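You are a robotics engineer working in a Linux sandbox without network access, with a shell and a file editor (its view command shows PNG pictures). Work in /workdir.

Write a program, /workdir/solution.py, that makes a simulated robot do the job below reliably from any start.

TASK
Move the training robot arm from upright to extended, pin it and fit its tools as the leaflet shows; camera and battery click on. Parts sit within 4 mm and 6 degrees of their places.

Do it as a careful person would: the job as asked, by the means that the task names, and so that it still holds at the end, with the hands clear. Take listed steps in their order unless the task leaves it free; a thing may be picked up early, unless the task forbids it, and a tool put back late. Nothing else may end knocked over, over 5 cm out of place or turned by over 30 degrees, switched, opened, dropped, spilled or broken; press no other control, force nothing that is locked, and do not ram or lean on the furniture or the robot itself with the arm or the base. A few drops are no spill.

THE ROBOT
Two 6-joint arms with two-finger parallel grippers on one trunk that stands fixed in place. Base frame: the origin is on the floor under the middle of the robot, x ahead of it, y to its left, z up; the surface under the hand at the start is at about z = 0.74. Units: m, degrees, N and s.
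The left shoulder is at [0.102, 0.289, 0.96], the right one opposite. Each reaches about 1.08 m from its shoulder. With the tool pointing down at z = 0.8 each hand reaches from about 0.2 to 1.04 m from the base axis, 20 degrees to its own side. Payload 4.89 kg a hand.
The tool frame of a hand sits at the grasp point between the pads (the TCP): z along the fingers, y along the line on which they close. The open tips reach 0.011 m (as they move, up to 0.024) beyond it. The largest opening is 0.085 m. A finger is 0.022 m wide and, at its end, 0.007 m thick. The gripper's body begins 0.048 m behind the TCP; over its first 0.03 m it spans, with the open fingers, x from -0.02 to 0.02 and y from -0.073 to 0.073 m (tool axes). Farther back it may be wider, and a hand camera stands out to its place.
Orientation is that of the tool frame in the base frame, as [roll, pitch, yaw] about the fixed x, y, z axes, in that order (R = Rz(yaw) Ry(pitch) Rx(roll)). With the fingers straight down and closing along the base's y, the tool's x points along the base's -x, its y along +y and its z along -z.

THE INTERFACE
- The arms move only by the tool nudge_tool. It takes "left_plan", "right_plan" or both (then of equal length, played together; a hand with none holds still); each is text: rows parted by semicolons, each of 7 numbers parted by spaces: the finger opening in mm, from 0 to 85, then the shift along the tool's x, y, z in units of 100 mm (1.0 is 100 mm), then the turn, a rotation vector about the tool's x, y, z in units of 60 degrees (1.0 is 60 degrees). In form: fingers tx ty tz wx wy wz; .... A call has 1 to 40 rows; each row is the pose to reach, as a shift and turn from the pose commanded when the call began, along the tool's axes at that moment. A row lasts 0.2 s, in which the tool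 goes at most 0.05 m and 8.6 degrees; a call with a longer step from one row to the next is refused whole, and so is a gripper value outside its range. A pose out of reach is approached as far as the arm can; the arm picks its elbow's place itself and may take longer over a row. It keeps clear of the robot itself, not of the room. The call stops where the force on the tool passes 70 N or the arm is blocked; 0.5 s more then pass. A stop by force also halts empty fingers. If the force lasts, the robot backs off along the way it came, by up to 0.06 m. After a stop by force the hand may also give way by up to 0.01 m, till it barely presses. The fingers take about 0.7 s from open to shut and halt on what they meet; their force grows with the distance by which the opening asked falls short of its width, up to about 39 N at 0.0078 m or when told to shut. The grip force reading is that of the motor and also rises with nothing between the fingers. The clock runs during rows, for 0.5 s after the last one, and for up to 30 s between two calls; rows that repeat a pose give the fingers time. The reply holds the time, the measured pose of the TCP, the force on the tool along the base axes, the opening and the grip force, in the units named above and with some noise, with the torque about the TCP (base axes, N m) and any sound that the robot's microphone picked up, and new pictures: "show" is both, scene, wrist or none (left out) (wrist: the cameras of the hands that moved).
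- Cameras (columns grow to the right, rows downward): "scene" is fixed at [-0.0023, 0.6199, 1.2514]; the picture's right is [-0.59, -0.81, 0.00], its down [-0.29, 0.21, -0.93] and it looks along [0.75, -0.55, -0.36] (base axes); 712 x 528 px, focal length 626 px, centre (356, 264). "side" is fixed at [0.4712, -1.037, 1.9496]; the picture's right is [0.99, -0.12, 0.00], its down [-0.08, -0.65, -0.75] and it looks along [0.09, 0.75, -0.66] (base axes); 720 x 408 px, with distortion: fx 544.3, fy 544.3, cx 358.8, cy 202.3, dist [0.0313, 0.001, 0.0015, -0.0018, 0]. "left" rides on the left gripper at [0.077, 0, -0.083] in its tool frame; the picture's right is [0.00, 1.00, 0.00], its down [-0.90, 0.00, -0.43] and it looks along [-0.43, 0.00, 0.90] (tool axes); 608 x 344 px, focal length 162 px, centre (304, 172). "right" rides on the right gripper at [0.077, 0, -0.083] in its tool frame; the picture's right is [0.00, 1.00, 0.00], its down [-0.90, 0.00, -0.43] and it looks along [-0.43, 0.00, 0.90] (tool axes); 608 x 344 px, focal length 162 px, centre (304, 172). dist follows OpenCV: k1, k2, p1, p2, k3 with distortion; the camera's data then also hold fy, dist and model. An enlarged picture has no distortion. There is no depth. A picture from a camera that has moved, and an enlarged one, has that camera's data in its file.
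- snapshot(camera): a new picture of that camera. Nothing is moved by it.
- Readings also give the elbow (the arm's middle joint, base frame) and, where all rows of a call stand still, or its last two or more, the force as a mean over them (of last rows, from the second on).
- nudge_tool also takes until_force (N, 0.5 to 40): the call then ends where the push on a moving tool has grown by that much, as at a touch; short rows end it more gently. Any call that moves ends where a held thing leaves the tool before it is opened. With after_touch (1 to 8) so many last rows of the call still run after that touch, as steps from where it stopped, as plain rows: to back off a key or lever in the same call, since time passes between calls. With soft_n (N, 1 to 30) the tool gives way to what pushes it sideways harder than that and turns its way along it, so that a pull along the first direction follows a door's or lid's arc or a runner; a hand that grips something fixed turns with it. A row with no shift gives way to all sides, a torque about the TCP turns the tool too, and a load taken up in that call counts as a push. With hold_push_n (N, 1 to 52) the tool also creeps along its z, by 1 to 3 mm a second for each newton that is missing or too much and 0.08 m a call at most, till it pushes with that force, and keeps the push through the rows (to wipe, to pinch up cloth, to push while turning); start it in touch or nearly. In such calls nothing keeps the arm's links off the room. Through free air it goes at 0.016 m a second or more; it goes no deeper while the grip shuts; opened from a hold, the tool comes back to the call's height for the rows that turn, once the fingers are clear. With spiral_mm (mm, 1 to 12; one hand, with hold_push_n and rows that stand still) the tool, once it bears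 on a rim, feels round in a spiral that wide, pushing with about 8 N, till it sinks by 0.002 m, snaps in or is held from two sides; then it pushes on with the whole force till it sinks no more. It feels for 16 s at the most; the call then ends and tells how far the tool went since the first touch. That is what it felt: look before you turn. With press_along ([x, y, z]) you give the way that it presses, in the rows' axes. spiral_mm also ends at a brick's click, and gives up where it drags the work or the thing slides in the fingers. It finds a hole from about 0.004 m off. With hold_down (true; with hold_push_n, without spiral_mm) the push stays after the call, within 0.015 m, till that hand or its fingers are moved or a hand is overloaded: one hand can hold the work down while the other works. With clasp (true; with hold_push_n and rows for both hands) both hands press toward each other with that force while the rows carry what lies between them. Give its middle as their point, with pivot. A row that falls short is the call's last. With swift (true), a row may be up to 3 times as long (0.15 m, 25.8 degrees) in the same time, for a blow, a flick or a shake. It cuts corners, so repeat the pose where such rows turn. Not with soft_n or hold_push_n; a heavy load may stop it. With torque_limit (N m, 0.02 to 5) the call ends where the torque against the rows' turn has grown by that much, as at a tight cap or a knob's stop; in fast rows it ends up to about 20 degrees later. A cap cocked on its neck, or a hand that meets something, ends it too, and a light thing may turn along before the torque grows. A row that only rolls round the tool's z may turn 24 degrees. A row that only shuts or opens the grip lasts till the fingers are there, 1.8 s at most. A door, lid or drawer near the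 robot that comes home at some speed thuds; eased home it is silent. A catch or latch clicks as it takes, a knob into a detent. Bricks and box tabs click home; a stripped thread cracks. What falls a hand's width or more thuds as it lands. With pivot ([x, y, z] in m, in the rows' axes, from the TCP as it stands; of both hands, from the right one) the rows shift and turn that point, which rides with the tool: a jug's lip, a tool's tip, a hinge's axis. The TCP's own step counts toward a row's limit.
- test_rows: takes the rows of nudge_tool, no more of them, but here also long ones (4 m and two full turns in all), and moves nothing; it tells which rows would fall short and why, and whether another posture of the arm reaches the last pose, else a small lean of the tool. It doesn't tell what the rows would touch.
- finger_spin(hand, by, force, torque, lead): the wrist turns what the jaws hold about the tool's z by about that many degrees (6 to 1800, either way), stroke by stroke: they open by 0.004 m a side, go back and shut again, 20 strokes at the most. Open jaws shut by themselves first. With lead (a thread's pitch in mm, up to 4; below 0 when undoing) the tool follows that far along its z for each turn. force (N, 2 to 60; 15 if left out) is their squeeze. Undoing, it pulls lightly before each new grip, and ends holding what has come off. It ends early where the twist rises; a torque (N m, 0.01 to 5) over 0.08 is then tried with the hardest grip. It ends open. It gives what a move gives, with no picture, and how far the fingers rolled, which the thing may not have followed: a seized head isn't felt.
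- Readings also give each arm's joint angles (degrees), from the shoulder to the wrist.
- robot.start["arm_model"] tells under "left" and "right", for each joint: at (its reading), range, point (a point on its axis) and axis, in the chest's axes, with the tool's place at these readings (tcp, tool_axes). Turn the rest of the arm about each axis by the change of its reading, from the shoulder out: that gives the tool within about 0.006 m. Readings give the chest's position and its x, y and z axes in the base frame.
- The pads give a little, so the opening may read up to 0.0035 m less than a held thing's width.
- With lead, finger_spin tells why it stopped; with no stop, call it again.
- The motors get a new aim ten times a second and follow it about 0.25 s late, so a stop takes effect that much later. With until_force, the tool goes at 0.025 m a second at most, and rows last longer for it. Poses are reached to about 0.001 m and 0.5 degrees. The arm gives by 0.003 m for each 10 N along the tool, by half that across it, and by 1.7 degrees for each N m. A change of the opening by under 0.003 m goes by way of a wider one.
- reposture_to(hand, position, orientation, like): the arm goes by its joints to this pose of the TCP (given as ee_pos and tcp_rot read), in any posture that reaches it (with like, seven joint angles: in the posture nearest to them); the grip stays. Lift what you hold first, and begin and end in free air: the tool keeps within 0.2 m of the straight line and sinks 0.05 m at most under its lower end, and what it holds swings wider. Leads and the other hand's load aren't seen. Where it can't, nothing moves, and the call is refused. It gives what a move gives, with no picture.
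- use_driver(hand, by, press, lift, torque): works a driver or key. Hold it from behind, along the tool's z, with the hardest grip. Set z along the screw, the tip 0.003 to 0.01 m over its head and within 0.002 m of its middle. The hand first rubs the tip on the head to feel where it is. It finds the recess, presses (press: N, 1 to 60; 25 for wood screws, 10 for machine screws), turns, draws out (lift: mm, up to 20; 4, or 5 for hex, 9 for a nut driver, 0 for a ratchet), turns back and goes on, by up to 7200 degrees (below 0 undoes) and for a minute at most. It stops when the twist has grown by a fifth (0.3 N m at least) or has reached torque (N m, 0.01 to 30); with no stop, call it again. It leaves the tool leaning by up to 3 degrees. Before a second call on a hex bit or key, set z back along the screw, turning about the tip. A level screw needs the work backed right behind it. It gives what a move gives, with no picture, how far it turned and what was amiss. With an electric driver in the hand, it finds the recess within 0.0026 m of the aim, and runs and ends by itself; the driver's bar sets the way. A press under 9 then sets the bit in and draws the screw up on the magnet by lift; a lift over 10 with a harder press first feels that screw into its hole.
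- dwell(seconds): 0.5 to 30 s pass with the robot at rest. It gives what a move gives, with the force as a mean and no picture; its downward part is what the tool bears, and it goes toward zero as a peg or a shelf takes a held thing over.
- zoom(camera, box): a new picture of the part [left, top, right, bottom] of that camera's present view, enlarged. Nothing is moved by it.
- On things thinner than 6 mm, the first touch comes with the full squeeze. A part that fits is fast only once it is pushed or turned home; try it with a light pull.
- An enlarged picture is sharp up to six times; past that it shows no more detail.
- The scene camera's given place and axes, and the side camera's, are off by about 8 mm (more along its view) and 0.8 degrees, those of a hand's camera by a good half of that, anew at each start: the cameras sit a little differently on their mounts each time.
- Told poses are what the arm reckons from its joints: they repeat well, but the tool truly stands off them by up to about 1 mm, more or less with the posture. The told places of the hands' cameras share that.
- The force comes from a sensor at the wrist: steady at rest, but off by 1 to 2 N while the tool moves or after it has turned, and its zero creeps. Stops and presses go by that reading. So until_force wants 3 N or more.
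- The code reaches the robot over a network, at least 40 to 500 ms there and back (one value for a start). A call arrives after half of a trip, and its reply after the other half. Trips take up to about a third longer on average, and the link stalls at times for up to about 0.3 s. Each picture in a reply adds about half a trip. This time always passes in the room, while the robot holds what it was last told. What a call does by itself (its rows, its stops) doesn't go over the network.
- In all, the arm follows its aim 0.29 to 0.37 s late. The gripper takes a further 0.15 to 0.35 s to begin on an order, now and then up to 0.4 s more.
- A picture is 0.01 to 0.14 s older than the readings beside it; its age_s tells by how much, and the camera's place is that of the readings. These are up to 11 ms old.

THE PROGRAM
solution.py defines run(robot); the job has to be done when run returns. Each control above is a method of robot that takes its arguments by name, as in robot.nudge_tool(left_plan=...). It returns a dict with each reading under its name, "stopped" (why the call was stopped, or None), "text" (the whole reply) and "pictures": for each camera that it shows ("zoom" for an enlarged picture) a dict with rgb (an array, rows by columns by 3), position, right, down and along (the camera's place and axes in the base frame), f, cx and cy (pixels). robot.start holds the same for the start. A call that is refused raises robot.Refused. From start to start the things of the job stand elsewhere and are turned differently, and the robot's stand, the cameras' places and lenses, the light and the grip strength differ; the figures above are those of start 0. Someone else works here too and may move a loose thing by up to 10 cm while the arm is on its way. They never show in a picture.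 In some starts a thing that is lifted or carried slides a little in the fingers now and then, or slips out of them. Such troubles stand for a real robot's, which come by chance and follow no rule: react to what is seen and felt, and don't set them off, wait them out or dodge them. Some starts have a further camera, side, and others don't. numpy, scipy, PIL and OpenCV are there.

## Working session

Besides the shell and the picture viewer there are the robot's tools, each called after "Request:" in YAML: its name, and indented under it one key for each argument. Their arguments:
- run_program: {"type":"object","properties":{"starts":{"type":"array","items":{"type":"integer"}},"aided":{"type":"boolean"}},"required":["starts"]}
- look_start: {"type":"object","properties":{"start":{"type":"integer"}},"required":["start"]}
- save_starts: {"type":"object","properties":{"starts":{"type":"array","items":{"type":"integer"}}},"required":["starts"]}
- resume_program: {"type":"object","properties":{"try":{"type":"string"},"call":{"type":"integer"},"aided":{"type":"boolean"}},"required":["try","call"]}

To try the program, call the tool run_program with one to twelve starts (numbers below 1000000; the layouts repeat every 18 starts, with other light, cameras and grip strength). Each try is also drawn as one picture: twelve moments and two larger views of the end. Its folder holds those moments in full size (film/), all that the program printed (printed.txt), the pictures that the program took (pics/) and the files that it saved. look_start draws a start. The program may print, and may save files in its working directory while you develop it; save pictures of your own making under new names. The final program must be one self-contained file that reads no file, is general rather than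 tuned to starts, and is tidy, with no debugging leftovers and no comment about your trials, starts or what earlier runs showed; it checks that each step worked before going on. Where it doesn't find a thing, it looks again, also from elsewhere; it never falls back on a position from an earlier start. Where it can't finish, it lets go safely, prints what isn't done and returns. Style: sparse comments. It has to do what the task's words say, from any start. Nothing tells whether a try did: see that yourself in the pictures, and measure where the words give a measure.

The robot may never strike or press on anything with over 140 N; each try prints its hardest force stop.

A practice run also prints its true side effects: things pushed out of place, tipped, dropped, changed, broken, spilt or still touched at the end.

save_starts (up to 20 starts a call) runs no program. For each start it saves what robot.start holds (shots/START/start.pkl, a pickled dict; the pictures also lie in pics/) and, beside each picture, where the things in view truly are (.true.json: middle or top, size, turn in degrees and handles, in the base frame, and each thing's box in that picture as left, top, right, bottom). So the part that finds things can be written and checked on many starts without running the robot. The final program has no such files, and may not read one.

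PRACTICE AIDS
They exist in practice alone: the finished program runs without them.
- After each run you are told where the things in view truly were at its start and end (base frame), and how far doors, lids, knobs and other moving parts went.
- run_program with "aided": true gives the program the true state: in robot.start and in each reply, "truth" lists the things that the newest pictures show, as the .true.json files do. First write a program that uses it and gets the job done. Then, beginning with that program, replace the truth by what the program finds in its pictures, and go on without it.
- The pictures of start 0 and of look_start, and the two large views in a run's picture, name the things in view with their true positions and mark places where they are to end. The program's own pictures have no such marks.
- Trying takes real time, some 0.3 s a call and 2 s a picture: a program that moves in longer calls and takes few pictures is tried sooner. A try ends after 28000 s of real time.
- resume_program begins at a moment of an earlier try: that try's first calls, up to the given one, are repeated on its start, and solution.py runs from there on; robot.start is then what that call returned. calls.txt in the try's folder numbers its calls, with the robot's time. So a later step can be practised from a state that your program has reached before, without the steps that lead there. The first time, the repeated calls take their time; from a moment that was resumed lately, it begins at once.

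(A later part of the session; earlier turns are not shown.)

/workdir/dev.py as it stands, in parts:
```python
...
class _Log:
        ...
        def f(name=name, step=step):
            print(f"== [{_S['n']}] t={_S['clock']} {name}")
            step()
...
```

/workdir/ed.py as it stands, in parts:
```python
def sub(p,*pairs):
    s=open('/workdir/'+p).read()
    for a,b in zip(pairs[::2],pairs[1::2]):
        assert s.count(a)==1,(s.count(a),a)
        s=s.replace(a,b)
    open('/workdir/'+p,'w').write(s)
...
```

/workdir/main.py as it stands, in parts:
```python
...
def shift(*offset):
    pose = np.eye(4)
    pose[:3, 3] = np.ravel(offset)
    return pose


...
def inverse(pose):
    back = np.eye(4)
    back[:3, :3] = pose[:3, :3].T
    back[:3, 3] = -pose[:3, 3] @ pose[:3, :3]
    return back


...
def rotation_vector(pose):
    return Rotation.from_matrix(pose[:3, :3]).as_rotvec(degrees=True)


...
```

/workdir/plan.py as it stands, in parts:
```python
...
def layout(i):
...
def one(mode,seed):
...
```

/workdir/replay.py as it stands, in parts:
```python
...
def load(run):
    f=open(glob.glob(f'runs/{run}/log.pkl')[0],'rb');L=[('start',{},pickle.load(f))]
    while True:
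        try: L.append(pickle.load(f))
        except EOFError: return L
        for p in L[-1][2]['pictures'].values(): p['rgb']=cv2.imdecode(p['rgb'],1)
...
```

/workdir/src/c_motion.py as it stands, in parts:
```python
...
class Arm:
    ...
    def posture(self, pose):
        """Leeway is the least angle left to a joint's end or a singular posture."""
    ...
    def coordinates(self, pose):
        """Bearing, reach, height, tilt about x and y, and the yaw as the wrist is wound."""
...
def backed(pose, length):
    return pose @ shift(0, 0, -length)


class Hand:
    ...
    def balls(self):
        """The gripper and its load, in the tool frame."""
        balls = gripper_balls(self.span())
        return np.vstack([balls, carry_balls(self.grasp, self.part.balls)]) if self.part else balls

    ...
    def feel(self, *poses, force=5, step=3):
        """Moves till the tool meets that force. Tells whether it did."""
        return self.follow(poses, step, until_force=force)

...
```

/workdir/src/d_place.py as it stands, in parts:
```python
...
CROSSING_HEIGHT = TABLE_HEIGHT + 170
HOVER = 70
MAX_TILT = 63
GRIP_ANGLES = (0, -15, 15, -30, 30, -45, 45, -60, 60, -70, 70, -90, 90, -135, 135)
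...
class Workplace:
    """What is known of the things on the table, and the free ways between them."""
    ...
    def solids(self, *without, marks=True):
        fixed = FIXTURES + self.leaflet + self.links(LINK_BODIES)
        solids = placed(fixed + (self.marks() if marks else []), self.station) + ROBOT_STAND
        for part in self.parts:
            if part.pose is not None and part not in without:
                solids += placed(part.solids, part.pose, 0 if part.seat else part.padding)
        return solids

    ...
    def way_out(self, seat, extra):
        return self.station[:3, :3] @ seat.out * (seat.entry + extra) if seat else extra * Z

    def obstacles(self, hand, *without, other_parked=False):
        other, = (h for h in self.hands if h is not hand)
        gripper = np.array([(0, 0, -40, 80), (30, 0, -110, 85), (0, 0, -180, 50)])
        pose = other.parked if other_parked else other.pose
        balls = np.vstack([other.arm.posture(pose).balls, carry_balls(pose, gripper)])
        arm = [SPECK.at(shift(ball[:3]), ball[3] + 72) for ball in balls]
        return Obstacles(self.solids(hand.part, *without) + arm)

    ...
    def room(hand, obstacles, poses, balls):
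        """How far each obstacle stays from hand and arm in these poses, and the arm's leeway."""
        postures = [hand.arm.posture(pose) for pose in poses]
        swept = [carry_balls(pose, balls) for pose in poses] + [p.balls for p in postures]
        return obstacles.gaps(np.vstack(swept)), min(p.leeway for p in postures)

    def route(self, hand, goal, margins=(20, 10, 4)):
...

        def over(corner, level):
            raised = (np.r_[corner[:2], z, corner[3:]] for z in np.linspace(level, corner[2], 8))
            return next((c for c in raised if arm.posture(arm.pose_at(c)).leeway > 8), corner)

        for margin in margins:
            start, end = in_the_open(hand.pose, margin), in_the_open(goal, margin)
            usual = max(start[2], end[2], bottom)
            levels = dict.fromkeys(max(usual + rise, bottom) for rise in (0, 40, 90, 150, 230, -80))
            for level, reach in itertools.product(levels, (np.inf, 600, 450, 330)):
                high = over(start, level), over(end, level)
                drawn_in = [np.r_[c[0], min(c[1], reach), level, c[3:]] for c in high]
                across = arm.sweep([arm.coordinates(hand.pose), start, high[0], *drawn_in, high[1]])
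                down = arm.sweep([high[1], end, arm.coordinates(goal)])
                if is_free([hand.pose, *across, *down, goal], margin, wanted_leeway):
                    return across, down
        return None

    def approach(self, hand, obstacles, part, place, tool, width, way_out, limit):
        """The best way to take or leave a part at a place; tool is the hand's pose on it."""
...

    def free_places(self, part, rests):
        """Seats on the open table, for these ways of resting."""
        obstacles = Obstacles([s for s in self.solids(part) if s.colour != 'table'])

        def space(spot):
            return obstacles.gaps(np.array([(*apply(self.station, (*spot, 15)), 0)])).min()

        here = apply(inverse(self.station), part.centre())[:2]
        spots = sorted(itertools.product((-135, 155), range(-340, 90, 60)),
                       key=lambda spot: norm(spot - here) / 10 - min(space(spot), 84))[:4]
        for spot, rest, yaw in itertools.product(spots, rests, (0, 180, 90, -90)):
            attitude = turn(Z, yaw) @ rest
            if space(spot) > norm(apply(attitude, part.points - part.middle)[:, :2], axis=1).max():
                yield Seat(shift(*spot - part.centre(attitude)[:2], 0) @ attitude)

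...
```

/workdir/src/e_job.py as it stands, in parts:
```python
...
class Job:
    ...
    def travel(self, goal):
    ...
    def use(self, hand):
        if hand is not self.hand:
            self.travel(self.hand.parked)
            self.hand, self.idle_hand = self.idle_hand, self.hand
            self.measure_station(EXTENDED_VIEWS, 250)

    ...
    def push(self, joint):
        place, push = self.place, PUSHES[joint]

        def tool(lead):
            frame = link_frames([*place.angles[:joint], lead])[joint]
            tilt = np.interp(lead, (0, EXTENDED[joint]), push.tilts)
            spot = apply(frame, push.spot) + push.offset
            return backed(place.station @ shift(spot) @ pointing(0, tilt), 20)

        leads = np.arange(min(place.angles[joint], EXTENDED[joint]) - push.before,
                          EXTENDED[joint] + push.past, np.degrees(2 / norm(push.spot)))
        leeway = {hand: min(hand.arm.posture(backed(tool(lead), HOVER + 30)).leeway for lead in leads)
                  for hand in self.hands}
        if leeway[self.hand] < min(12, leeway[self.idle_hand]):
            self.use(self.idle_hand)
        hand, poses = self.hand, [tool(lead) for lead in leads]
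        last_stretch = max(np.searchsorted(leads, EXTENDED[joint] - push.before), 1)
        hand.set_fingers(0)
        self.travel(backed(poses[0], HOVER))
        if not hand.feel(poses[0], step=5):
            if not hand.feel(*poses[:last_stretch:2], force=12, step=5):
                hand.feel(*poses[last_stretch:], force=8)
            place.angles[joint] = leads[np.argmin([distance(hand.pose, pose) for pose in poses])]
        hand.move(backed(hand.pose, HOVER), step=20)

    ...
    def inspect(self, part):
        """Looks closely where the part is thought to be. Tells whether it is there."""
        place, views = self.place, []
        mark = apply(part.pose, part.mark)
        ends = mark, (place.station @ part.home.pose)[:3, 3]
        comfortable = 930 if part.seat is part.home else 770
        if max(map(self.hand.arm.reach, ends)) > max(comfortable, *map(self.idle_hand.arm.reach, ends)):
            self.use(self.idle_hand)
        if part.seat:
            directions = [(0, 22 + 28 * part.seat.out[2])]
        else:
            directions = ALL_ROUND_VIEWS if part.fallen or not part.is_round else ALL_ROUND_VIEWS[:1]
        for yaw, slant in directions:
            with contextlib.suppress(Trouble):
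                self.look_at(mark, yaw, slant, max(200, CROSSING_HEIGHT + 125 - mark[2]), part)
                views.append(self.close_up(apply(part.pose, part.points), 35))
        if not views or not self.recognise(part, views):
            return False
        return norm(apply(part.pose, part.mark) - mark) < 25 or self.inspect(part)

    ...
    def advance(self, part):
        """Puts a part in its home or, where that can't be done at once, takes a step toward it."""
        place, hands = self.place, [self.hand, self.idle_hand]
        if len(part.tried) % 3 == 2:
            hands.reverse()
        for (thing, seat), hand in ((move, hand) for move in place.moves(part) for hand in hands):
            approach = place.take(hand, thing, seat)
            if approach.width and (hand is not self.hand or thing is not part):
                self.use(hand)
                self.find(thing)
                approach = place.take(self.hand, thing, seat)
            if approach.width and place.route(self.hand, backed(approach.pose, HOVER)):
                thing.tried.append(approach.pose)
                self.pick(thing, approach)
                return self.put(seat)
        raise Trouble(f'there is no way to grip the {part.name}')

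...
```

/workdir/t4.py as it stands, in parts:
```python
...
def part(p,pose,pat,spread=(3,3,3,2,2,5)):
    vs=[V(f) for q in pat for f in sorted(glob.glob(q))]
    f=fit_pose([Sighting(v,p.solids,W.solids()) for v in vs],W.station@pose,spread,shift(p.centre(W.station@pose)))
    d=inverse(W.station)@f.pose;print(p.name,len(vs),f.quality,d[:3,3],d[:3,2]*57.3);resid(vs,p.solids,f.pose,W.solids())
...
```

```bash
cd /workdir && cat plan.py; echo ------; cat dev.py; echo -----; cat sm.py; cat ed.py; cat mk.sh
```

```text
"""plan.py MODE seeds(a b): planning-only dry runs. MODE: same | moved | new | fallen"""
import sys,pickle,io,contextlib,time,json,glob
import main as M
from main import *
np.set_printoptions(precision=0,suppress=True,linewidth=200)
class Robot:
    class Refused(Exception): pass
T={};ST=dict()
def play(s,poses,**o):
    for p in poses:
        if s.arm.posture(p).leeway<-8: ST['reach']=ST.get('reach',0)+1
    ST['rows']=ST.get('rows',0)+len(poses)
    s.pose=poses[-1]
    s.gap=s.opening or ST.get('width',0)
    if s.part: s.part.pose=T[s.part]=s.pose@s.grasp
    return False
Hand.play=play
Job.snapshot=Job.close_up=lambda *a:1
Job.watch_loose_parts=lambda *a:False
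Job.measure_grasp=lambda s:False
def press_in(s,seat,goal): s.hand.move(goal);ST['puts']=ST.get('puts',0)+1;return True
Job.press_in=press_in
Job.refine=lambda s,part,v,pose,seat=None:Fit(pose,1)
Job.recognise=lambda s,part,views:True
def find(s,part):
    if not s.inspect(part): raise Trouble('cannot inspect '+part.name)
Job.find=find
_pick=Job.pick
def pick(s,part,a):
    ST['width']=a.width;ST['cost']=max(ST.get('cost',0),round(a.cost));_pick(s,part,a)
Job.pick=pick
def ms(s,directions,away):
    ST['ms']=ST.get('ms','')+s.hand.side[0]
    for yaw,slant in directions:
        marks=apply(s.place.station,[x.pose[:3,3] for x in s.place.marks()]);s.look_at((marks.min(0)+marks.max(0))/2,yaw,slant,away)
Job.measure_station=ms
def rj(s,j):
    p=s.place;p.angles[j]=EXTENDED[j];s.look_at(apply(p.station@link_frames(p.angles)[j],[(0,0,0),PUSHES[j].spot]).mean(0),0,55,250)
Job.read_joint=rj
def ca(s):
    ms(s,EXTENDED_VIEWS,250);s.look_at(apply(s.place.station,(-60,-170,0)),slant=15,away=400)
Job.check_arm=ca
def layout(i):
    D={}
    for f in glob.glob(f'shots/{i}/pics/*.true.json'):
        J=json.load(open(f));J=J['things'] if isinstance(J,dict) else J
        for t in J: D.setdefault(t['name'],[]).append(t)
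    c=lambda n:1000*np.array(D[n][0].get('centre') or D[n][0].get('middle'))
    st=shift(*c('upper arm')[:2],740)@turn(Z,D['lock pin'][0]['yaw']+90)
    lf=apply(inverse(st),c('leaflet'))-(70,0,0) if 'leaflet' in D else (150,250)
    return st,[inverse(st)@shift(*c(n)[:2],740)@turn(Z,D[n][0]['yaw']) for n in('vision camera','model nutrunner','round battery')],shift(*lf[:2],0)
def one(mode,seed):
    rng=np.random.default_rng(seed);i=seed%18;r=Robot();r.start=pickle.load(open(f'shots/{i}/start.pkl','rb'))
    job=Job(r);ST.clear();st,poses,lf=layout(i)
    if mode=='new':
        st=shift(rng.uniform(-40,20),rng.uniform(-100,100),0)@st@turn(Z,rng.uniform(-8,8));poses=layout(rng.integers(18))[1]
    def free(part,pose,gap):
        ob=Obstacles([s for s in job.place.solids(part) if s.colour!='table' and s.half[2]>(5.5 if gap<5 else 0)]);x=apply(inverse(st),pose[:3,3])[0]
        return ob.gaps(carry_balls(pose,part.balls)).min()>gap and x>-235
    def survey():
        p=job.place=Workplace(job.hands,st,job.pins+job.tools);p.leaflet=placed(LEAFLET,lf,15)
        for pin in job.pins: pin.seat,pin.pose=pin.rack,st@pin.rack.pose
        for t,q in zip(job.tools,poses): t.pose=st@q
        if mode in('moved','new'):
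            for t in job.tools:
                for _ in range(99):
                    q=shift(apply(turn(Z,rng.uniform(0,360)),(rng.uniform(40,100),0,0)))@t.pose
                    if free(t,q,10): t.pose=q;break
        mid=apply(st,(0,-80,0));job.hand,job.idle_hand=sorted(job.hands,key=lambda h:-h.arm.reach(mid))
        job.travel(job.hand.parked);job.hand,job.idle_hand=job.idle_hand,job.hand;ms(job,UPRIGHT_VIEWS,310)
    job.survey=survey
    victim=(job.pins+job.tools)[rng.choice([2,3,3,4,5])] if mode=='fallen' else None
    out=io.StringIO();t0=time.time();res='ok';info=''
    with contextlib.redirect_stdout(out):
        try:
            for name,step,n in job.steps():
                part=getattr(step,'args',[None])[0]
                if victim and part is victim:
                    while True:
                        k=rng.integers(len(part.rests));c=part.centre()[:2]+rng.normal(0,50,2);top=job.place.floor((*c,0))
                        q=shift(*c,top or 0)@turn(Z,rng.uniform(0,360))@part.rests[k]
                        if top and free(part,q,2) and all(job.place.floor(p)==top for p in apply(q,part.points[::9])): break
                    part.pose,part.seat,part.fallen=q,None,True
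                if isinstance(part,Part) and (victim is None or part is victim): info=f'{part.name} {apply(inverse(st),part.centre())} z{(inverse(st)@part.pose)[:3,2]*9} x{(inverse(st)@part.pose)[:3,0]*9}'
                persist(step,min(n,2))
            job.withdraw()
        except Trouble as e: res=f'FAIL {name}: {e}'
    if res!='ok' or out.getvalue() or ST.get('reach') or ST['puts']>6 or ST['cost']>13 or '-v' in sys.argv:
        print(seed,st[:2,3],res,info if res!='ok' or victim else '',{k:v for k,v in ST.items() if k not in('width','rows')},out.getvalue()[14:60].strip() if res=='ok' else '',f'{time.time()-t0:.0f}s',flush=True)
    return job
if __name__=='__main__':
    for seed in range(int(sys.argv[2]),int(sys.argv[3])): one(sys.argv[1],seed)
------


# ================= DEV WRAPPER =================
import pickle as _pk, time as _tm, traceback as _tb, os as _os, sys as _sys
np.set_printoptions(precision=1, suppress=True, linewidth=200)
_S = dict(n=0, truth={}, job=None, draw=None, clock=0)
DROPS = {}
_rng = np.random.default_rng()
_NAMES = {'vision camera': 'camera', 'model nutrunner': 'nutrunner', 'round battery': 'battery', 'lock pin': 'pin'}


def _truth(r):
    T = r.get('truth') or []
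    pins = [t for t in T if t['name'] == 'lock pin']
    for t in T:
        n = _NAMES.get(t['name'], t['name'])
        old = _S['truth'].get(n)
        job = _S['job']
        if old and n in ('camera', 'nutrunner', 'battery') and job and not (job.hand.part and job.hand.part.name == n):
            d = 1000 * (np.array(t['centre']) - old[0]['centre'])
            if norm(d) > 2.5: print(f"   [{_S['n']}] TRUTH {n} moved by", d, 'to', t['centre'], 'yaw', t.get('yaw'), 'tilt', t.get('tilt'), 'tcp', job.hand.pose[:3, 3])
        _S['truth'][n] = pins if n == 'pin' else [t]


class _Log:
    def __init__(s, robot, f):
        s._r, s._f, s.start, s.Refused = robot, f, robot.start, robot.Refused
        if f: _pk.dump(robot.start, f)
        _truth(robot.start)

    def _drop(s, name, kw):
        job = _S['job']
        if not (s._f and DROPS and name == 'nudge_tool' and job.hand.part and len(kw) == 1): return None
        (key, plan), = kw.items()
        rows, part = plan.split('; '), job.hand.part
        if len(rows) < 9 or _S.get(id(part), 0) >= 1 or _rng.random() > DROPS.get(part.name, 0): return None
        _S[id(part)] = 1
        k = _rng.integers(2, len(rows) - 2)
        rows = rows[:k] + ['85 ' + r.split(' ', 1)[1] for r in rows[k:k + 2] + [rows[k + 1]] * 2]
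        s._r.nudge_tool(**{key: '; '.join(rows)})
        r = s._r.nudge_tool(**{key: '0 0 0 0 0 0 0; 0 0 0 0 0 0 0; 0 0 0 0 0 0 0'})
        print(f"DROP {part.name} at", r[job.hand.side + '_ee_pos'])
        return r

    def __getattr__(s, name):
        def call(**kw):
            r = s._drop(name, kw) or getattr(s._r, name)(**kw)
            _S['n'] += 1
            _S['clock'] = r.get('clock', _S['clock'])
            if s._f:
                q = dict(r)
                q['pictures'] = {k: dict(p, rgb=cv2.imencode('.png', np.asarray(p['rgb'], np.uint8))[1]) for k, p in r.get('pictures', {}).items()}
                _pk.dump((name, kw, q), s._f); s._f.flush()
            _truth(r)
            job = _S['job']
            if name == 'nudge_tool' and job.hand.part and r.get('truth'):
                h = job.hand; P = shift(1000 * np.array(r[h.side + '_ee_pos'])); P[:3, :3] = Rotation.from_euler('xyz', r[h.side + '_tcp_rot'], degrees=True).as_matrix()
                if any(_NAMES.get(t['name']) == h.part.name for t in r['truth']):
                    c = h.part.centre(P @ h.grasp); t = min(_S['truth'][h.part.name], key=lambda t: norm(1000 * np.array(t['centre']) - c))
                    d = (1000 * np.array(t['centre']) - c) @ P[:3, :3]; dt = t['tilt'] - angle((P @ h.grasp)[:3, 2], Z)
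                    if norm(d) > 2.8 or abs(dt) > 2.5: print(f"   [{_S['n']}] INHAND off", d, f'tilt {dt:.1f} gap', r[h.side + '_finger_gap'], r[h.side + '_finger_force'], 'tcp', P[:3, 3])
            if name not in ('zoom', 'snapshot'):
                x = [l[:200] for l in r['text'].split('\n') if not l.startswith(('left_', 'right_', 'chest', 'clock')) and 'joints allow' not in l and 'as much as was asked' not in l]
                if x: print(f"   [{_S['n']}] NOTE", x)
            return r
        return call


def _err(part, pose):
    T = _S['truth'].get(part.name)
    if not T: return ''
    c = part.centre(pose)
    t = min(T, key=lambda t: norm(1000 * np.array(t['centre']) - c))
    return f"err {c - 1000 * np.array(t['centre'])} yaw {np.degrees(np.arctan2(pose[1, 0], pose[0, 0])):.1f}/{t.get('yaw')} tilt {angle(pose[:3, 2], Z):.1f}/{t.get('tilt')}"


_fit_pose = fit_pose


def fit_pose(sightings, pose, spread, frame, *a, **k):
    f = _fit_pose(sightings, pose, spread, frame, *a, **k)
    job = _S['job']
    who = _sys._getframe(1).f_code.co_name
    for up in (2, 3, 4):
        if who in ('refine', '<listcomp>', '<genexpr>', 'best_first'): who = _sys._getframe(up).f_code.co_name
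    part = next((p for p in job.place.parts if p.solids is sightings[0].solids), None)
    d = inverse(frame) @ f.pose @ inverse(pose) @ frame
    x = ''
    if part: x = f'{part.name} at {apply(inverse(job.place.station), part.centre(f.pose))} ' + _err(part, f.pose)
    elif who == 'measure_station':
        x = f'station {f.pose[:3, 3]} {rotation_vector(f.pose).round(2).tolist()} mount {job.hand.eye.mount.round(2).tolist()}'
    print(f"   [{_S['n']}] fit {who} q={f.quality:.2f} d={d[:3, 3]}{rotation_vector(d)} {x}")
    if _S['draw']: _S['draw'](sightings, f.pose, who)
    return f


def _trace(cls, name, show):
    old = getattr(cls, name)

    def new(self, *a, **k):
        t = _tm.process_time()
        r = old(self, *a, **k)
        print(f"   [{_S['n']}] {name}", show(self, a, k, r), f'({_tm.process_time() - t:.1f}s)')
        return r
    setattr(cls, name, new)


def _ap(w, a):
    return f'cost {a.cost:.1f} open {a.opening} ' + ('' if a.pose is None else f"coords {_S['job'].hand.arm.coordinates(a.pose)}")


_trace(Workplace, 'take', lambda s, a, k, r: f'{a[0].side} {a[1].name} width {r.width} ' + _ap(s, r))
_trace(Hand, 'feel', lambda s, a, k, r: f'{k} hit={r} short {(s.pose - a[-1])[:3, 3]} F {s.force} gap {s.gap:.1f}')
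_trace(Job, 'use', lambda s, a, k, r: s.hand.side)
_trace(Job, 'press_in', lambda s, a, k, r: f'{s.hand.part.name} {r} left {(s.hand.pose - a[1])[:3, 3] @ s.place.station[:3, :3]} {s.hand.heard}')
_trace(Job, 'measure_grasp', lambda s, a, k, r: f'{s.hand.part.name} {r} ' + _err(s.hand.part, s.hand.part.pose))
_trace(Job, 'recognise', lambda s, a, k, r: f'{a[0].name} {r} views {len(a[1])} seat {bool(a[0].seat)} ' + (_err(a[0], a[0].pose) + f' from home {np.array(a[0].offset(a[0].pose, s.place.station @ a[0].home.pose))}' if r else ''))
_trace(Job, 'read_joint', lambda s, a, k, r: f"{np.array(s.place.angles)} true {[_S['truth'].get(n, [{}])[0].get('now') for n in ('upper arm', 'forearm', 'wrist ring')]}")
_trace(Job, 'survey', lambda s, a, k, r: s.hand.side + ' ' + ' | '.join(f'{t.name} ' + ('None' if t.pose is None else f'{apply(inverse(s.place.station), t.centre())} ' + _err(t, t.pose)) for t in s.tools))
_steps, _init, _run = Job.steps, Job.__init__, run


def _steps2(self):
    for name, step, n in _steps(self):
        def f(name=name, step=step):
            print(f"== [{_S['n']}] t={_S['clock']} {name}")
            step()
        yield name, f, n


def _init2(self, robot):
    _init(self, robot)
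    _S['job'] = self


Job.steps, Job.__init__ = _steps2, _init2


class _Tee:
    def __init__(s): s.f, s.o = open('log.txt', 'w'), _sys.stdout
    def write(s, t):
        s.f.write(t); s.f.flush()
        if t.strip() and not t.startswith(('   [', '==')) and s.new: s.o.write(f"[{_S['n']}] {t.rstrip()}\n")
        s.new = t.endswith('\n')
    def flush(s): pass
    new = True


def run(robot):
    out, _sys.stdout = _sys.stdout, _Tee()
    try:
        _run(_Log(robot, open('log.pkl', 'wb')))
    except Exception:
        print(_tb.format_exc())
    print('   [] calls', _S['n'], 'clock', _S['clock'], 'cpu', round(_tm.process_time()))
    _sys.stdout = out
-----
"""sm.py PREFIX: anomalies of runs"""
import sys,glob,re
for d in sorted(glob.glob(f'runs/{sys.argv[1]}*'),key=lambda s:(s[:8],int(s.split('start')[1]))):
    L=open(d+'/log.txt').read().split('\n');out=[];last=None;slipped=any('slipped' in l or 'DROP' in l for l in L);home=[]
    for i,l in enumerate(L):
        l=l.strip()
        if 'INHAND' in l:
            v=[float(x) for x in re.findall(r'-?\d+\.\d*',l.split('off')[1])[:4]]
            if last is None or max(abs(a-b) for a,b in zip(v,last))>1.5: out.append(l[:110]);last=v
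        elif ' take ' in l: last=None
        elif 'TRUTH' in l: out.append(l[:75]+' '+l[l.index('tilt'):][:10])
        elif 'NOTE' in l and "['heard: snap']" not in l: out.append(l[:120])
        elif 'press_in' in l and ('False' in l or (('camera' in l or 'battery' in l) and 'snap' not in l)): out.append(l[:70])
        elif '] measure_grasp' in l and (last or 'True' in l): out.append(l[:100])
        elif '] recognise' in l and ('False views' in l or 'views 1' not in l and slipped): out.append(l[:118])
        elif l and not l.startswith(('[','==','The arm is')): out.append('>> '+l[:150])
        elif ' fit aim' in l and float(l.split('q=')[1][:4])<.65: out.append(l[:80])
        if '] recognise' in l and 'from home' in l: home.append(l.split('from home [')[1].split()[0])
    print('##',d[5:],L[-2].strip()[3:],'home',' '.join(home[-6:]))
    for o in out[:int(sys.argv[2]) if len(sys.argv)>2 else 14]: print('  ',re.sub(' +',' ',o))
def sub(p,*pairs):
    s=open('/workdir/'+p).read()
    for a,b in zip(pairs[::2],pairs[1::2]):
        assert s.count(a)==1,(s.count(a),a)
        s=s.replace(a,b)
    open('/workdir/'+p,'w').write(s)
def cut(p,a,b,new):
    s=open('/workdir/'+p).read();i=s.index(a);j=s.index(b,i) if b else len(s)
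    open('/workdir/'+p,'w').write(s[:i]+new+s[j:])
cd /workdir; cat src/*.py > main.py; cat main.py dev.py > solution.py; python3 -m py_compile solution.py
```

```bash
cd /workdir && export OMP_NUM_THREADS=1 && sh mk.sh && cat > t10.py <<'EOF'
import sys,traceback
sys.argv+=['-v']
import plan
from plan import *
old=Workplace.route
n=[0]
def route(s,hand,goal,margins=(20,10,4)):
    r=old(s,hand,goal,margins)
    if not r and len(margins)==3 and n[0]<3:
        n[0]+=1
        ob=s.obstacles(hand);sol=s.solids(hand.part)
        print([f.name for f in traceback.extract_stack()[-6:-1]],file=sys.stderr)
        for p in (hand.pose,goal):
            g,l=s.room(hand,ob,[p],hand.balls())
            print(hand.side,hand.part and hand.part.name,hand.arm.coordinates(p),'leeway',round(l),'room',g[:len(sol)].min().round(),'arm',g[len(sol):].min().round(),file=sys.stderr)
            for dz in (50,100,200):
                g,l=s.room(hand,ob,[shift(dz*Z)@p],hand.balls());print('   ',dz,round(l),g[:len(sol)].min().round(),g[len(sol):].min().round(),file=sys.stderr)
    return r
Workplace.route=route
one(sys.argv[1],int(sys.argv[2]))
EOF
python3 t10.py same 5; python3 t10.py same 7
```

```text
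5 [460.  50.] FAIL fit the nutrunner: the left arm has no free way nutrunner [-189. -284.   76.] z[0. 0. 9.] x[ 6. -7.  0.] {'ms': 'rrl', 'cost': 8, 'puts': 5}  18s
7 [460.  50.] FAIL fit the nutrunner: the left arm has no free way nutrunner [-103. -290.   76.] z[0. 0. 9.] x[ 8. -3.  0.] {'ms': 'rrl', 'cost': 8, 'puts': 5}  20s['fit', 'advance', 'put', 'line_up', 'travel']
left nutrunner [-72. 689. 889.   1.  15.  -5.] leeway 58 room 10.0 arm 31.0
    50 58 49.0 12.0
    100 56 55.0 3.0
    200 43 60.0 -49.0
left nutrunner [ -58.  768. 1050.   -4.   14.   15.] leeway 29 room 20.0 arm 96.0
    50 19 64.0 87.0
    100 3 88.0 86.0
    200 -15 89.0 83.0
['fit', 'advance', 'put', 'line_up', 'travel']
left nutrunner [-68. 703. 889.  -0.  15.   0.] leeway 58 room 10.0 arm 71.0
    50 57 56.0 55.0
    100 53 59.0 30.0
    200 40 62.0 -21.0
left nutrunner [ -58.  768. 1050.   -4.   14.   15.] leeway 29 room 20.0 arm 96.0
    50 19 64.0 87.0
    100 3 88.0 86.0
    200 -15 89.0 83.0
['fit', 'advance', 'put', 'line_up', 'travel']
left nutrunner [-66. 724. 890.  -0.  -0.  -5.] leeway 63 room 10.0 arm 43.0
    50 60 49.0 25.0
    100 55 54.0 18.0
    200 43 59.0 -17.0
left nutrunner [ -59.  767. 1051.   -0.   -0.    0.] leeway 37 room 20.0 arm 77.0
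    50 28 64.0 63.0
    100 17 67.0 61.0
    200 -15 67.0 54.0
['fit', 'advance', 'put', 'line_up', 'travel']
left nutrunner [-68. 703. 889.   0.  15.  -0.] leeway 58 room 10.0 arm 71.0
    50 57 56.0 55.0
    100 53 59.0 30.0
    200 40 62.0 -21.0
left nutrunner [ -58.  768. 1050.   -4.   14.   15.] leeway 29 room 20.0 arm 95.0
    50 19 64.0 87.0
    100 3 88.0 86.0
    200 -15 89.0 83.0
```

```bash
cd /workdir && export OMP_NUM_THREADS=1 && python3 - <<'EOF'
from ed import *
sub('src/d_place.py',
"other, = (h for h in self.hands if h is not hand)","other, = (h for h in self.hands if h.side != hand.side)",
"    def free_places(self, part, rests):",
'''    def has_way(self, hand, part, approach, seat):
        """Whether the hand can get to the part, and on with it to the seat."""
        laden = copy.copy(hand)
        laden.part, laden.grasp, laden.gap = part, inverse(approach.pose) @ part.pose, approach.width
        laden.pose = shift(self.way_out(part.seat, 10)) @ approach.pose
        leave = self.leave(laden, self.obstacles(laden), part, seat, inverse(laden.grasp), laden.gap)
        return bool(leave.width and self.route(hand, backed(approach.pose, HOVER))
                    and self.route(laden, shift(self.way_out(seat, 20)) @ leave.pose, (20, 7)))

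    def free_places(self, part, rests):''')
sub('src/e_job.py',"if approach.width and place.route(self.hand, backed(approach.pose, HOVER)):","if approach.width and place.has_way(self.hand, thing, approach, seat):")
EOF
sh mk.sh; (python3 plan.py same 0 9 -v > o1.txt &  python3 plan.py same 9 18 -v > o2.txt; wait); cat o1.txt o2.txt
```

```text
0 [710. 200.] ok  {'ms': 'llr', 'cost': 7, 'puts': 6}  6s
1 [560. 150.] ok  {'ms': 'llr', 'cost': 7, 'puts': 6}  7s
2 [560.   0.] ok  {'ms': 'rrlr', 'cost': 7, 'puts': 6}  6s
3 [510. -50.] ok  {'ms': 'rr', 'cost': 11, 'puts': 6}  6s
4 [ 714. -431.] ok  {'ms': 'rr', 'cost': 7, 'puts': 6}  5s
5 [460.  50.] FAIL fit the nutrunner: the left arm has no free way nutrunner [-189. -284.   76.] z[0. 0. 9.] x[ 6. -7.  0.] {'ms': 'rrl', 'cost': 8, 'puts': 4}  26s
6 [760.  50.] ok  {'ms': 'rrlr', 'cost': 7, 'puts': 6}  6s
7 [460.  50.] ok  {'ms': 'rrlr', 'cost': 8, 'puts': 6}  12s
8 [560. 150.] ok  {'ms': 'llr', 'cost': 7, 'puts': 6}  6s
9 [560.  50.] ok  {'ms': 'rrlr', 'cost': 15, 'puts': 6}  5s
10 [660. 450.] ok  {'ms': 'll', 'cost': 7, 'puts': 6}  5s
11 [660. 150.] ok  {'ms': 'lrrlr', 'cost': 7, 'puts': 6}  7s
12 [660.  50.] ok  {'ms': 'rrlrlr', 'cost': 8, 'puts': 6}  7s
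13 [760. -50.] ok  {'ms': 'rrlr', 'cost': 7, 'puts': 6}  5s
14 [710. 400.] ok  {'ms': 'll', 'cost': 7, 'puts': 6}  4s
15 [460.  50.] ok  {'ms': 'rrlr', 'cost': 8, 'puts': 6}  9s
16 [660.  50.] ok  {'ms': 'rrlr', 'cost': 7, 'puts': 6}  5s
17 [760. 350.] ok  {'ms': 'll', 'cost': 7, 'puts': 6}  5s
```

```bash
cd /workdir && export OMP_NUM_THREADS=1 && python3 t10.py same 5 2>&1 | head -20
```

```text
['persist', 'fit', 'advance', 'use', 'travel']
left None [-71. 656. 952. -20.  -0. -90.] leeway 59 room 57.0 arm 56.0
    50 59 99.0 28.0
    100 59 102.0 5.0
    200 59 102.0 -17.0
left None [  62.  390. 1150.    0.   -0.   62.] leeway 61 room 182.0 arm 387.0
    50 69 188.0 393.0
    100 70 200.0 405.0
    200 51 243.0 448.0
['persist', 'fit', 'advance', 'use', 'travel']
left None [-66. 662. 972.   0.  -0.  40.] leeway 70 room 83.0 arm 30.0
    50 65 92.0 12.0
    100 59 97.0 -18.0
    200 44 95.0 -41.0
left None [  62.  390. 1150.    0.   -0.   62.] leeway 61 room 182.0 arm 387.0
    50 69 188.0 393.0
    100 70 200.0 405.0
    200 51 243.0 448.0
5 [460.  50.] FAIL fit the nutrunner: the left arm has no free way nutrunner [-189. -284.   76.] z[0. 0. 9.] x[ 6. -7.  0.] {'ms': 'rrl', 'cost': 8, 'puts': 4}  26s
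```

```bash
cd /workdir && export OMP_NUM_THREADS=1 && python3 - <<'EOF'
from ed import *
sub('src/d_place.py',"""            levels = dict.fromkeys(max(usual + rise, bottom) for rise in (0, 40, 90, 150, 230, -80))
""","""            levels = dict.fromkeys(max(usual + rise, bottom) for rise in RISES)
""","HOVER = 70\n","RISES = (0, 40, 90, 150, 230, -80, -160, -260)\nHOVER = 70\n")
EOF
sh mk.sh; python3 t10.py same 5 2>&1 | tail -3; python3 - <<'EOF'
from ed import *
sub('src/e_job.py',"""        comfortable = 930 if part.seat is part.home else 770
        if max(map(self.hand.arm.reach, ends)) > max(comfortable, *map(self.idle_hand.arm.reach, ends)):
            self.use(self.idle_hand)
""","""        own, other = (max(map(hand.arm.reach, ends)) for hand in (self.hand, self.idle_hand))
        if own > max(other, 930 if part.seat is part.home else min(770, other + 250)):
            self.use(self.idle_hand)
""")
EOF
sh mk.sh; (timeout 270 python3 plan.py moved 0 36 > o1.txt &  timeout 270 python3 plan.py new 0 36 > o2.txt; wait); cat o1.txt; echo; cat o2.txt
```

```text
5 [460.  50.] ok  {'ms': 'rrlr', 'cost': 8, 'puts': 6}  13s
4 [ 714. -431.] ok  {'ms': 'rr', 'cost': 11, 'puts': 7}  12s
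10 [660. 450.] ok  {'ms': 'll', 'cost': 14, 'puts': 7}  7s
25 [460.  50.] ok  {'ms': 'rrlr', 'cost': 10, 'puts': 7}  13s

10 [677. 392.] ok  {'ms': 'llrl', 'cost': 7, 'puts': 7}  18s
13 [772.  21.] FAIL turn the elbow to its stop: the right arm has no free way  {'ms': 'r'}  7s
17 [771. 282.] FAIL turn the elbow to its stop: the left arm has no free way  {'ms': 'l'}  6s
27 [562.  13.] ok  {'ms': 'rrlrlr', 'cost': 7, 'puts': 7}  8s
```

```bash
cd /workdir && export OMP_NUM_THREADS=1 && python3 t10.py new 13 2>&1 | head -9; python3 t10.py new 17 2>&1 | head -9; python3 - <<'EOF'
import plan,numpy as np,pickle
from plan import *
for i in range(18):
    st=layout(i)[0]; s=pickle.load(open(f'shots/{i}/start.pkl','rb'))
    print(i,st[:2,3],round(rotation_vector(st)[2]),np.round(s['chest position'],3).tolist(),np.round(s['arm_model']['left']['point'][0],3).tolist())
EOF
```

```text
['one', 'persist', 'extend', 'push', 'travel']
right None [ 32. 733. 997.   3. -33.   5.] leeway 59 room 83.0 arm 328.0
    50 59 116.0 317.0
    100 59 131.0 307.0
    200 59 149.0 292.0
right None [  19.  810. 1122.    0.   -0.    5.] leeway 2 room 46.0 arm 388.0
    50 -15 94.0 402.0
    100 -15 143.0 395.0
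    200 -15 233.0 383.0
['one', 'persist', 'extend', 'push', 'travel']
left None [-17. 643. 997.   1. -33.   1.] leeway 52 room 83.0 arm 383.0
    50 56 116.0 388.0
    100 60 130.0 394.0
    200 66 170.0 400.0
left None [ -23.  815. 1122.    0.   -0.    1.] leeway -2 room 46.0 arm 373.0
    50 -15 94.0 380.0
    100 -15 143.0 374.0
    200 -15 217.0 363.0
0 [710. 200.] 0 [0.0, 0.0, 0.96] [0.06, 0.42, 0.0]
1 [560. 150.] 0 [0.0, 0.0, 0.96] [0.06, 0.42, 0.0]
2 [560.   0.] 0 [-0.0, -0.0, 0.96] [0.06, 0.42, 0.0]
3 [510. -50.] 0 [0.0, -0.0, 0.96] [0.06, 0.42, 0.0]
4 [ 714. -431.] -45 [0.0, -0.0, 0.96] [0.06, 0.42, 0.0]
5 [460.  50.] 0 [-0.0, 0.0, 0.96] [0.06, 0.42, 0.0]
6 [760.  50.] 0 [-0.0, -0.0, 0.96] [0.06, 0.42, 0.0]
7 [460.  50.] 0 [0.0, 0.0, 0.96] [0.06, 0.42, 0.0]
8 [560. 150.] 0 [0.0, -0.0, 0.96] [0.06, 0.42, 0.0]
9 [560.  50.] 0 [-0.0, 0.0, 0.96] [0.06, 0.42, 0.0]
10 [660. 450.] 0 [0.0, -0.0, 0.96] [0.06, 0.42, 0.0]
11 [660. 150.] 0 [0.0, 0.0, 0.96] [0.06, 0.42, 0.0]
12 [660.  50.] 0 [0.0, 0.0, 0.96] [0.06, 0.42, 0.0]
13 [760. -50.] 0 [0.0, 0.0, 0.96] [0.06, 0.42, 0.0]
14 [710. 400.] 0 [-0.0, -0.0, 0.96] [0.06, 0.42, 0.0]
15 [460.  50.] 0 [-0.0, 0.0, 0.96] [0.06, 0.42, 0.0]
16 [660.  50.] 0 [-0.0, -0.0, 0.96] [0.06, 0.42, 0.0]
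17 [760. 350.] 0 [-0.0, -0.0, 0.96] [0.06, 0.42, 0.0]
```

```bash
cd /workdir && export OMP_NUM_THREADS=1 && python3 - <<'EOF'
from ed import *
sub('src/e_job.py',"""        self.travel(backed(poses[0], HOVER))
        if not hand.feel(poses[0], step=5):""","""        above = (backed(poses[0], length) for length in (HOVER, 55, 40, 25))
        self.travel(next((pose for pose in above if hand.arm.posture(pose).leeway > 12), poses[0]))
        if not hand.feel(poses[0], step=5):""")
EOF
sh mk.sh; python3 t10.py new 13 2>&1 | tail -9; python3 t10.py new 17 2>&1 | tail -9;  (timeout 500 python3 plan.py fallen 0 30 > o1.txt &  timeout 500 python3 plan.py fallen 30 60 > o2.txt; wait); cat o1.txt; echo; cat o2.txt
```

```text
13 [772.  21.] ok  {'ms': 'rrlr', 'cost': 8, 'puts': 6}  7s
17 [771. 282.] ok  {'ms': 'llrl', 'cost': 8, 'puts': 6}  7s
1 [560. 150.] ok camera [ -78. -147.   22.] z[-0.  9.  0.] x[ 0. -0.  9.] {'ms': 'llrlrlrlrlrlrlr', 'cost': 17, 'puts': 7}  53s
2 [560.   0.] ok battery [-170. -167.   15.] z[-8. -3.  0.] x[0. 0. 9.] {'ms': 'rrlrlrlrlrlrlr', 'cost': 12, 'puts': 7}  21s
6 [760.  50.] FAIL fit the camera: there is no way to grip the camera camera [ -23. -347.   13.] z[6. 6. 0.] x[-6.  6.  0.] {'ms': 'rrlr', 'cost': 7, 'puts': 3}  21s
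7 [460.  50.] ok battery [ -98. -189.   15.] z[-1. -9.  0.] x[0. 0. 9.] {'ms': 'rrlrlrlrlrlrlr', 'cost': 16, 'puts': 7}  19s
8 [560. 150.] ok nutrunner [-143. -323.   15.] z[ 6. -6.  0.] x[-0.  0.  9.] {'ms': 'llr', 'cost': 10, 'puts': 7}  15s
9 [560.  50.] ok camera [  63. -490.   14.] z[ 0. -0. -9.] x[-2.  9. -0.] {'ms': 'rrlr', 'cost': 12, 'puts': 7}  6s
14 [710. 400.] FAIL pin the wrist: there is no way to grip the pin pin [-62.  36.  30.] z[ 0. -0. -9.] x[-6.  7. -0.] {'ms': 'll', 'cost': 7, 'puts': 2}  20s
15 [460.  50.] ok battery [-145. -104.   16.] z[ 0.  0. -9.] x[-9. -3. -0.] {'ms': 'rrlr', 'cost': 13, 'puts': 7}  13s
16 [660.  50.] FAIL fit the camera: there is no way to grip the camera camera [-100. -109.   13.] z[7. 5. 0.] x[-5.  7.  0.] {'ms': 'rrlr', 'cost': 7, 'puts': 3}  32s
19 [560. 150.] ok camera [-182. -149.   22.] z[-9. -2.  0.] x[-0. -0. -9.] {'ms': 'llr', 'cost': 14, 'puts': 6}  4s
21 [510. -50.] ok camera [-200. -270.   13.] z[ 9. -3.  0.] x[3. 9. 0.] {'ms': 'rr', 'cost': 20, 'puts': 7}  7s
24 [760.  50.] FAIL fit the camera: there is no way to grip the camera camera [ -86. -291.   22.] z[9. 0. 0.] x[-0. -0.  9.] {'ms': 'rrlr', 'cost': 7, 'puts': 3}  19s
26 [560. 150.] ok battery [ -82. -301.   15.] z[2. 9. 0.] x[-0. -0.  9.] {'ms': 'll', 'cost': 11, 'puts': 7}  8s
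27 [560.  50.] FAIL pin the wrist: there is no way to grip the pin pin [-105.  108.   30.] z[-0.  0. -9.] x[ 3. -9. -0.] {'ms': 'rrlr', 'cost': 7, 'puts': 2}  21s

30 [660.  50.] FAIL pin the wrist: there is no way to grip the pin pin [-64.  92.   9.] z[ 7. -6.  0.] x[-0.  0.  9.] {'ms': 'rrlr', 'cost': 7, 'puts': 2}  43s
31 [760. -50.] ok camera [-98.  44.  14.] z[-0.  0. -9.] x[ 9. -2. -0.] {'ms': 'rrlrlrlr', 'cost': 16, 'puts': 8}  12s
35 [760. 350.] ok pin [-39. 132.   9.] z[-3.  8.  0.] x[ 0. -0.  9.] {'ms': 'll', 'cost': 14, 'puts': 6}  5s
36 [710. 200.] ok camera [-142.  -89.   22.] z[ 7. -5.  0.] x[-0.  0.  9.] {'ms': 'llrlrlr', 'cost': 13, 'puts': 8}  11s
37 [560. 150.] FAIL pin the wrist: there is no way to grip the pin pin [ 43. 116.  30.] z[-0. -0. -9.] x[ 2.  9. -0.] {'ms': 'll', 'cost': 7, 'puts': 2}  22s
40 [ 714. -431.] ok camera [-132. -231.   13.] z[-8.  4.  0.] x[4. 8. 0.] {'ms': 'rr', 'cost': 19, 'puts': 6}  4s
42 [760.  50.] FAIL pin the wrist: there is no way to grip the pin pin [-65. 153.  30.] z[-0. -0. -9.] x[ 3.  9. -0.] {'ms': 'rrlr', 'cost': 7, 'puts': 2}  22s
43 [460.  50.] ok camera [-140. -107.   13.] z[-8. -5.  0.] x[ 5. -8.  0.] {'ms': 'rrlr', 'cost': 18, 'puts': 7}  10s
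45 [560.  50.] ok battery [-148.  -40.   15.] z[-3.  8.  0.] x[ 0. -0.  9.] {'ms': 'rrlr', 'cost': 15, 'puts': 6}  5s
46 [660. 450.] ok camera [-63. 137.  14.] z[-0. -0. -9.] x[ 6.  6. -0.] {'ms': 'll', 'cost': 12, 'puts': 7}  6s
47 [660. 150.] FAIL pin the wrist: there is no way to grip the pin pin [-22.  71.  30.] z[ 0. -0. -9.] x[-0.  9. -0.] {'ms': 'lrrl', 'cost': 7, 'puts': 2}  21s
48 [660.  50.] FAIL pin the wrist: there is no way to grip the pin pin [-64. 158.  30.] z[-0. -0. -9.] x[ 9.  2. -0.] {'ms': 'rrlr', 'cost': 7, 'puts': 2}  20s
49 [760. -50.] FAIL pin the wrist: there is no way to grip the pin pin [ 51. 121.   9.] z[6. 6. 0.] x[-0. -0.  9.] {'ms': 'rrlrlrlrlrlrlrlrlrlrlrlr', 'cost': 7, 'puts': 2}  45s
51 [460.  50.] FAIL fit the camera: there is no way to grip the camera camera [-185. -283.   14.] z[ 0.  0. -9.] x[-2. -9. -0.] {'ms': 'rrl', 'cost': 8, 'puts': 3}  20s
52 [660.  50.] ok battery [-197. -323.   15.] z[-9. -0.  0.] x[0. 0. 9.] {'ms': 'rrlrlrlrlrlrlr', 'cost': 12, 'puts': 7}  18s
54 [710. 200.] ok camera [-136.    1.   22.] z[8. 4. 0.] x[-0. -0.  9.] {'ms': 'llr', 'cost': 18, 'puts': 7}  7s
55 [560. 150.] ok battery [-174.   30.   15.] z[-9.  3.  0.] x[ 0. -0.  9.] {'ms': 'llr', 'cost': 10, 'puts': 7}  34s
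56 [560.   0.] ok camera [-158.   89.   13.] z[ 9. -1.  0.] x[-1. -9.  0.] {'ms': 'rrlr', 'cost': 16, 'puts': 6}  6s
57 [510. -50.] FAIL pin the wrist: there is no way to grip the pin pin [-80.  58.  30.] z[-0. -0. -9.] x[ 9.  2. -0.] {'ms': 'rr', 'cost': 7, 'puts': 2}  17s
58 [ 714. -431.] ok camera [-131. -152.   13.] z[9. 1. 0.] x[-1.  9.  0.] {'ms': 'rr', 'cost': 19, 'puts': 7}  5s
```

Request:
save_starts:
  starts: [1806,1813,1809,3606]

```text
shots/1806: start.pkl, pics/000_scene.true.json, pics/000_right.true.json, pics/000_left.true.json, pics/000_side.true.json
shots/1813: start.pkl, pics/000_scene.true.json, pics/000_right.true.json, pics/000_left.true.json, pics/000_side.true.json
shots/1809: start.pkl, pics/000_scene.true.json, pics/000_right.true.json, pics/000_left.true.json, pics/000_side.true.json
shots/3606: start.pkl, pics/000_scene.true.json, pics/000_right.true.json, pics/000_left.true.json, pics/000_side.true.json
```

```bash
cd /workdir && export OMP_NUM_THREADS=1 && python3 - <<'EOF'
import plan,numpy as np,pickle
from plan import *
for i in (6,1806,3606,13,1813,9,1809):
    st,P,lf=layout(i); s=pickle.load(open(f'shots/{i}/start.pkl','rb'))
    print(i,st[:2,3],round(rotation_vector(st)[2]),[p[:2,3] for p in P],lf[:2,3],np.round(s['pictures']['scene']['position'],2).tolist(),s['left_ee_pos'])
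EOF
cat > t11.py <<'EOF'
import sys,traceback
sys.argv+=['-v']
import plan
from plan import *
old=Workplace.route
n=[0]
def route(s,hand,goal,margins=(20,10,4),**k):
    r=old(s,hand,goal,margins,**k)
    if not r and margins!=(20,10) and n[0]<2:
        n[0]+=1
        ob=s.obstacles(hand);sol=s.solids(hand.part)
        for p in (hand.pose,goal):
            o=[]
            for dz in (0,50,100,200):
                g,l=s.room(hand,ob,[shift(dz*Z)@p],hand.balls());o.append((round(l),int(g[:len(sol)].min()),int(g[len(sol):].min())))
            print(hand.side,hand.part and hand.part.name,hand.arm.coordinates(p),o,file=sys.stderr)
    return r
Workplace.route=route
one(sys.argv[1],int(sys.argv[2]))
EOF
for i in 2 7 52 49; do python3 t11.py fallen $i 2>&1; done
```

```text
6 [760.  50.] 0 [array([-114., -228.]), array([-184., -135.]), array([-117., -332.])] [150. 250.] [-0.07, 1.09, 1.3] [0.5212, 0.2047, 1.1132]
1806 [760.  50.] 0 [array([-114., -228.]), array([-184., -135.]), array([-117., -332.])] [150. 250.] [0.48, 0.94, 1.3] [0.5931, 0.3182, 1.067]
3606 [760.  50.] 0 [array([-114., -228.]), array([-184., -135.]), array([-117., -332.])] [150. 250.] [0.34, -0.78, 1.11] [0.5292, 0.1849, 1.1308]
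13 [760. -50.] 0 [array([-123.,   14.]), array([-187., -311.]), array([-152.,  -54.])] [150. 250.] [-0.0, -0.59, 1.31] [0.5239, 0.1993, 1.1208]
1813 [760. -50.] 0 [array([-123.,   14.]), array([-187., -311.]), array([-152.,  -54.])] [150. 250.] [0.51, 0.87, 1.3] [0.5763, 0.1807, 1.1057]
9 [560.  50.] 0 [array([  52., -407.]), array([  -2., -416.]), array([-111.,  -61.])] [150. 250.] [-0.07, 0.79, 1.1] [0.5182, 0.3321, 1.1328]
1809 [560.  50.] 0 [array([  52., -408.]), array([  -2., -416.]), array([-111.,  -61.])] [239. 210.] [0.28, 0.92, 1.21] [0.5164, 0.3491, 1.0958]
2 [560.   0.] ok battery [-170. -167.   15.] z[-8. -3.  0.] x[0. 0. 9.] {'ms': 'rrlrlrlrlrlrlr', 'cost': 12, 'puts': 7}  21s
7 [460.  50.] ok battery [ -98. -189.   15.] z[-1. -9.  0.] x[0. 0. 9.] {'ms': 'rrlrlrlrlrlrlr', 'cost': 16, 'puts': 7}  22s
52 [660.  50.] ok battery [-197. -323.   15.] z[-9. -0.  0.] x[0. 0. 9.] {'ms': 'rrlrlrlrlrlrlr', 'cost': 12, 'puts': 7}  23s
49 [760. -50.] FAIL pin the wrist: there is no way to grip the pin pin [ 51. 121.   9.] z[6. 6. 0.] x[-0. -0.  9.] {'ms': 'rrlrlrlrlrlrlrlrlrlrlrlr', 'cost': 7, 'puts': 2}  51s
```

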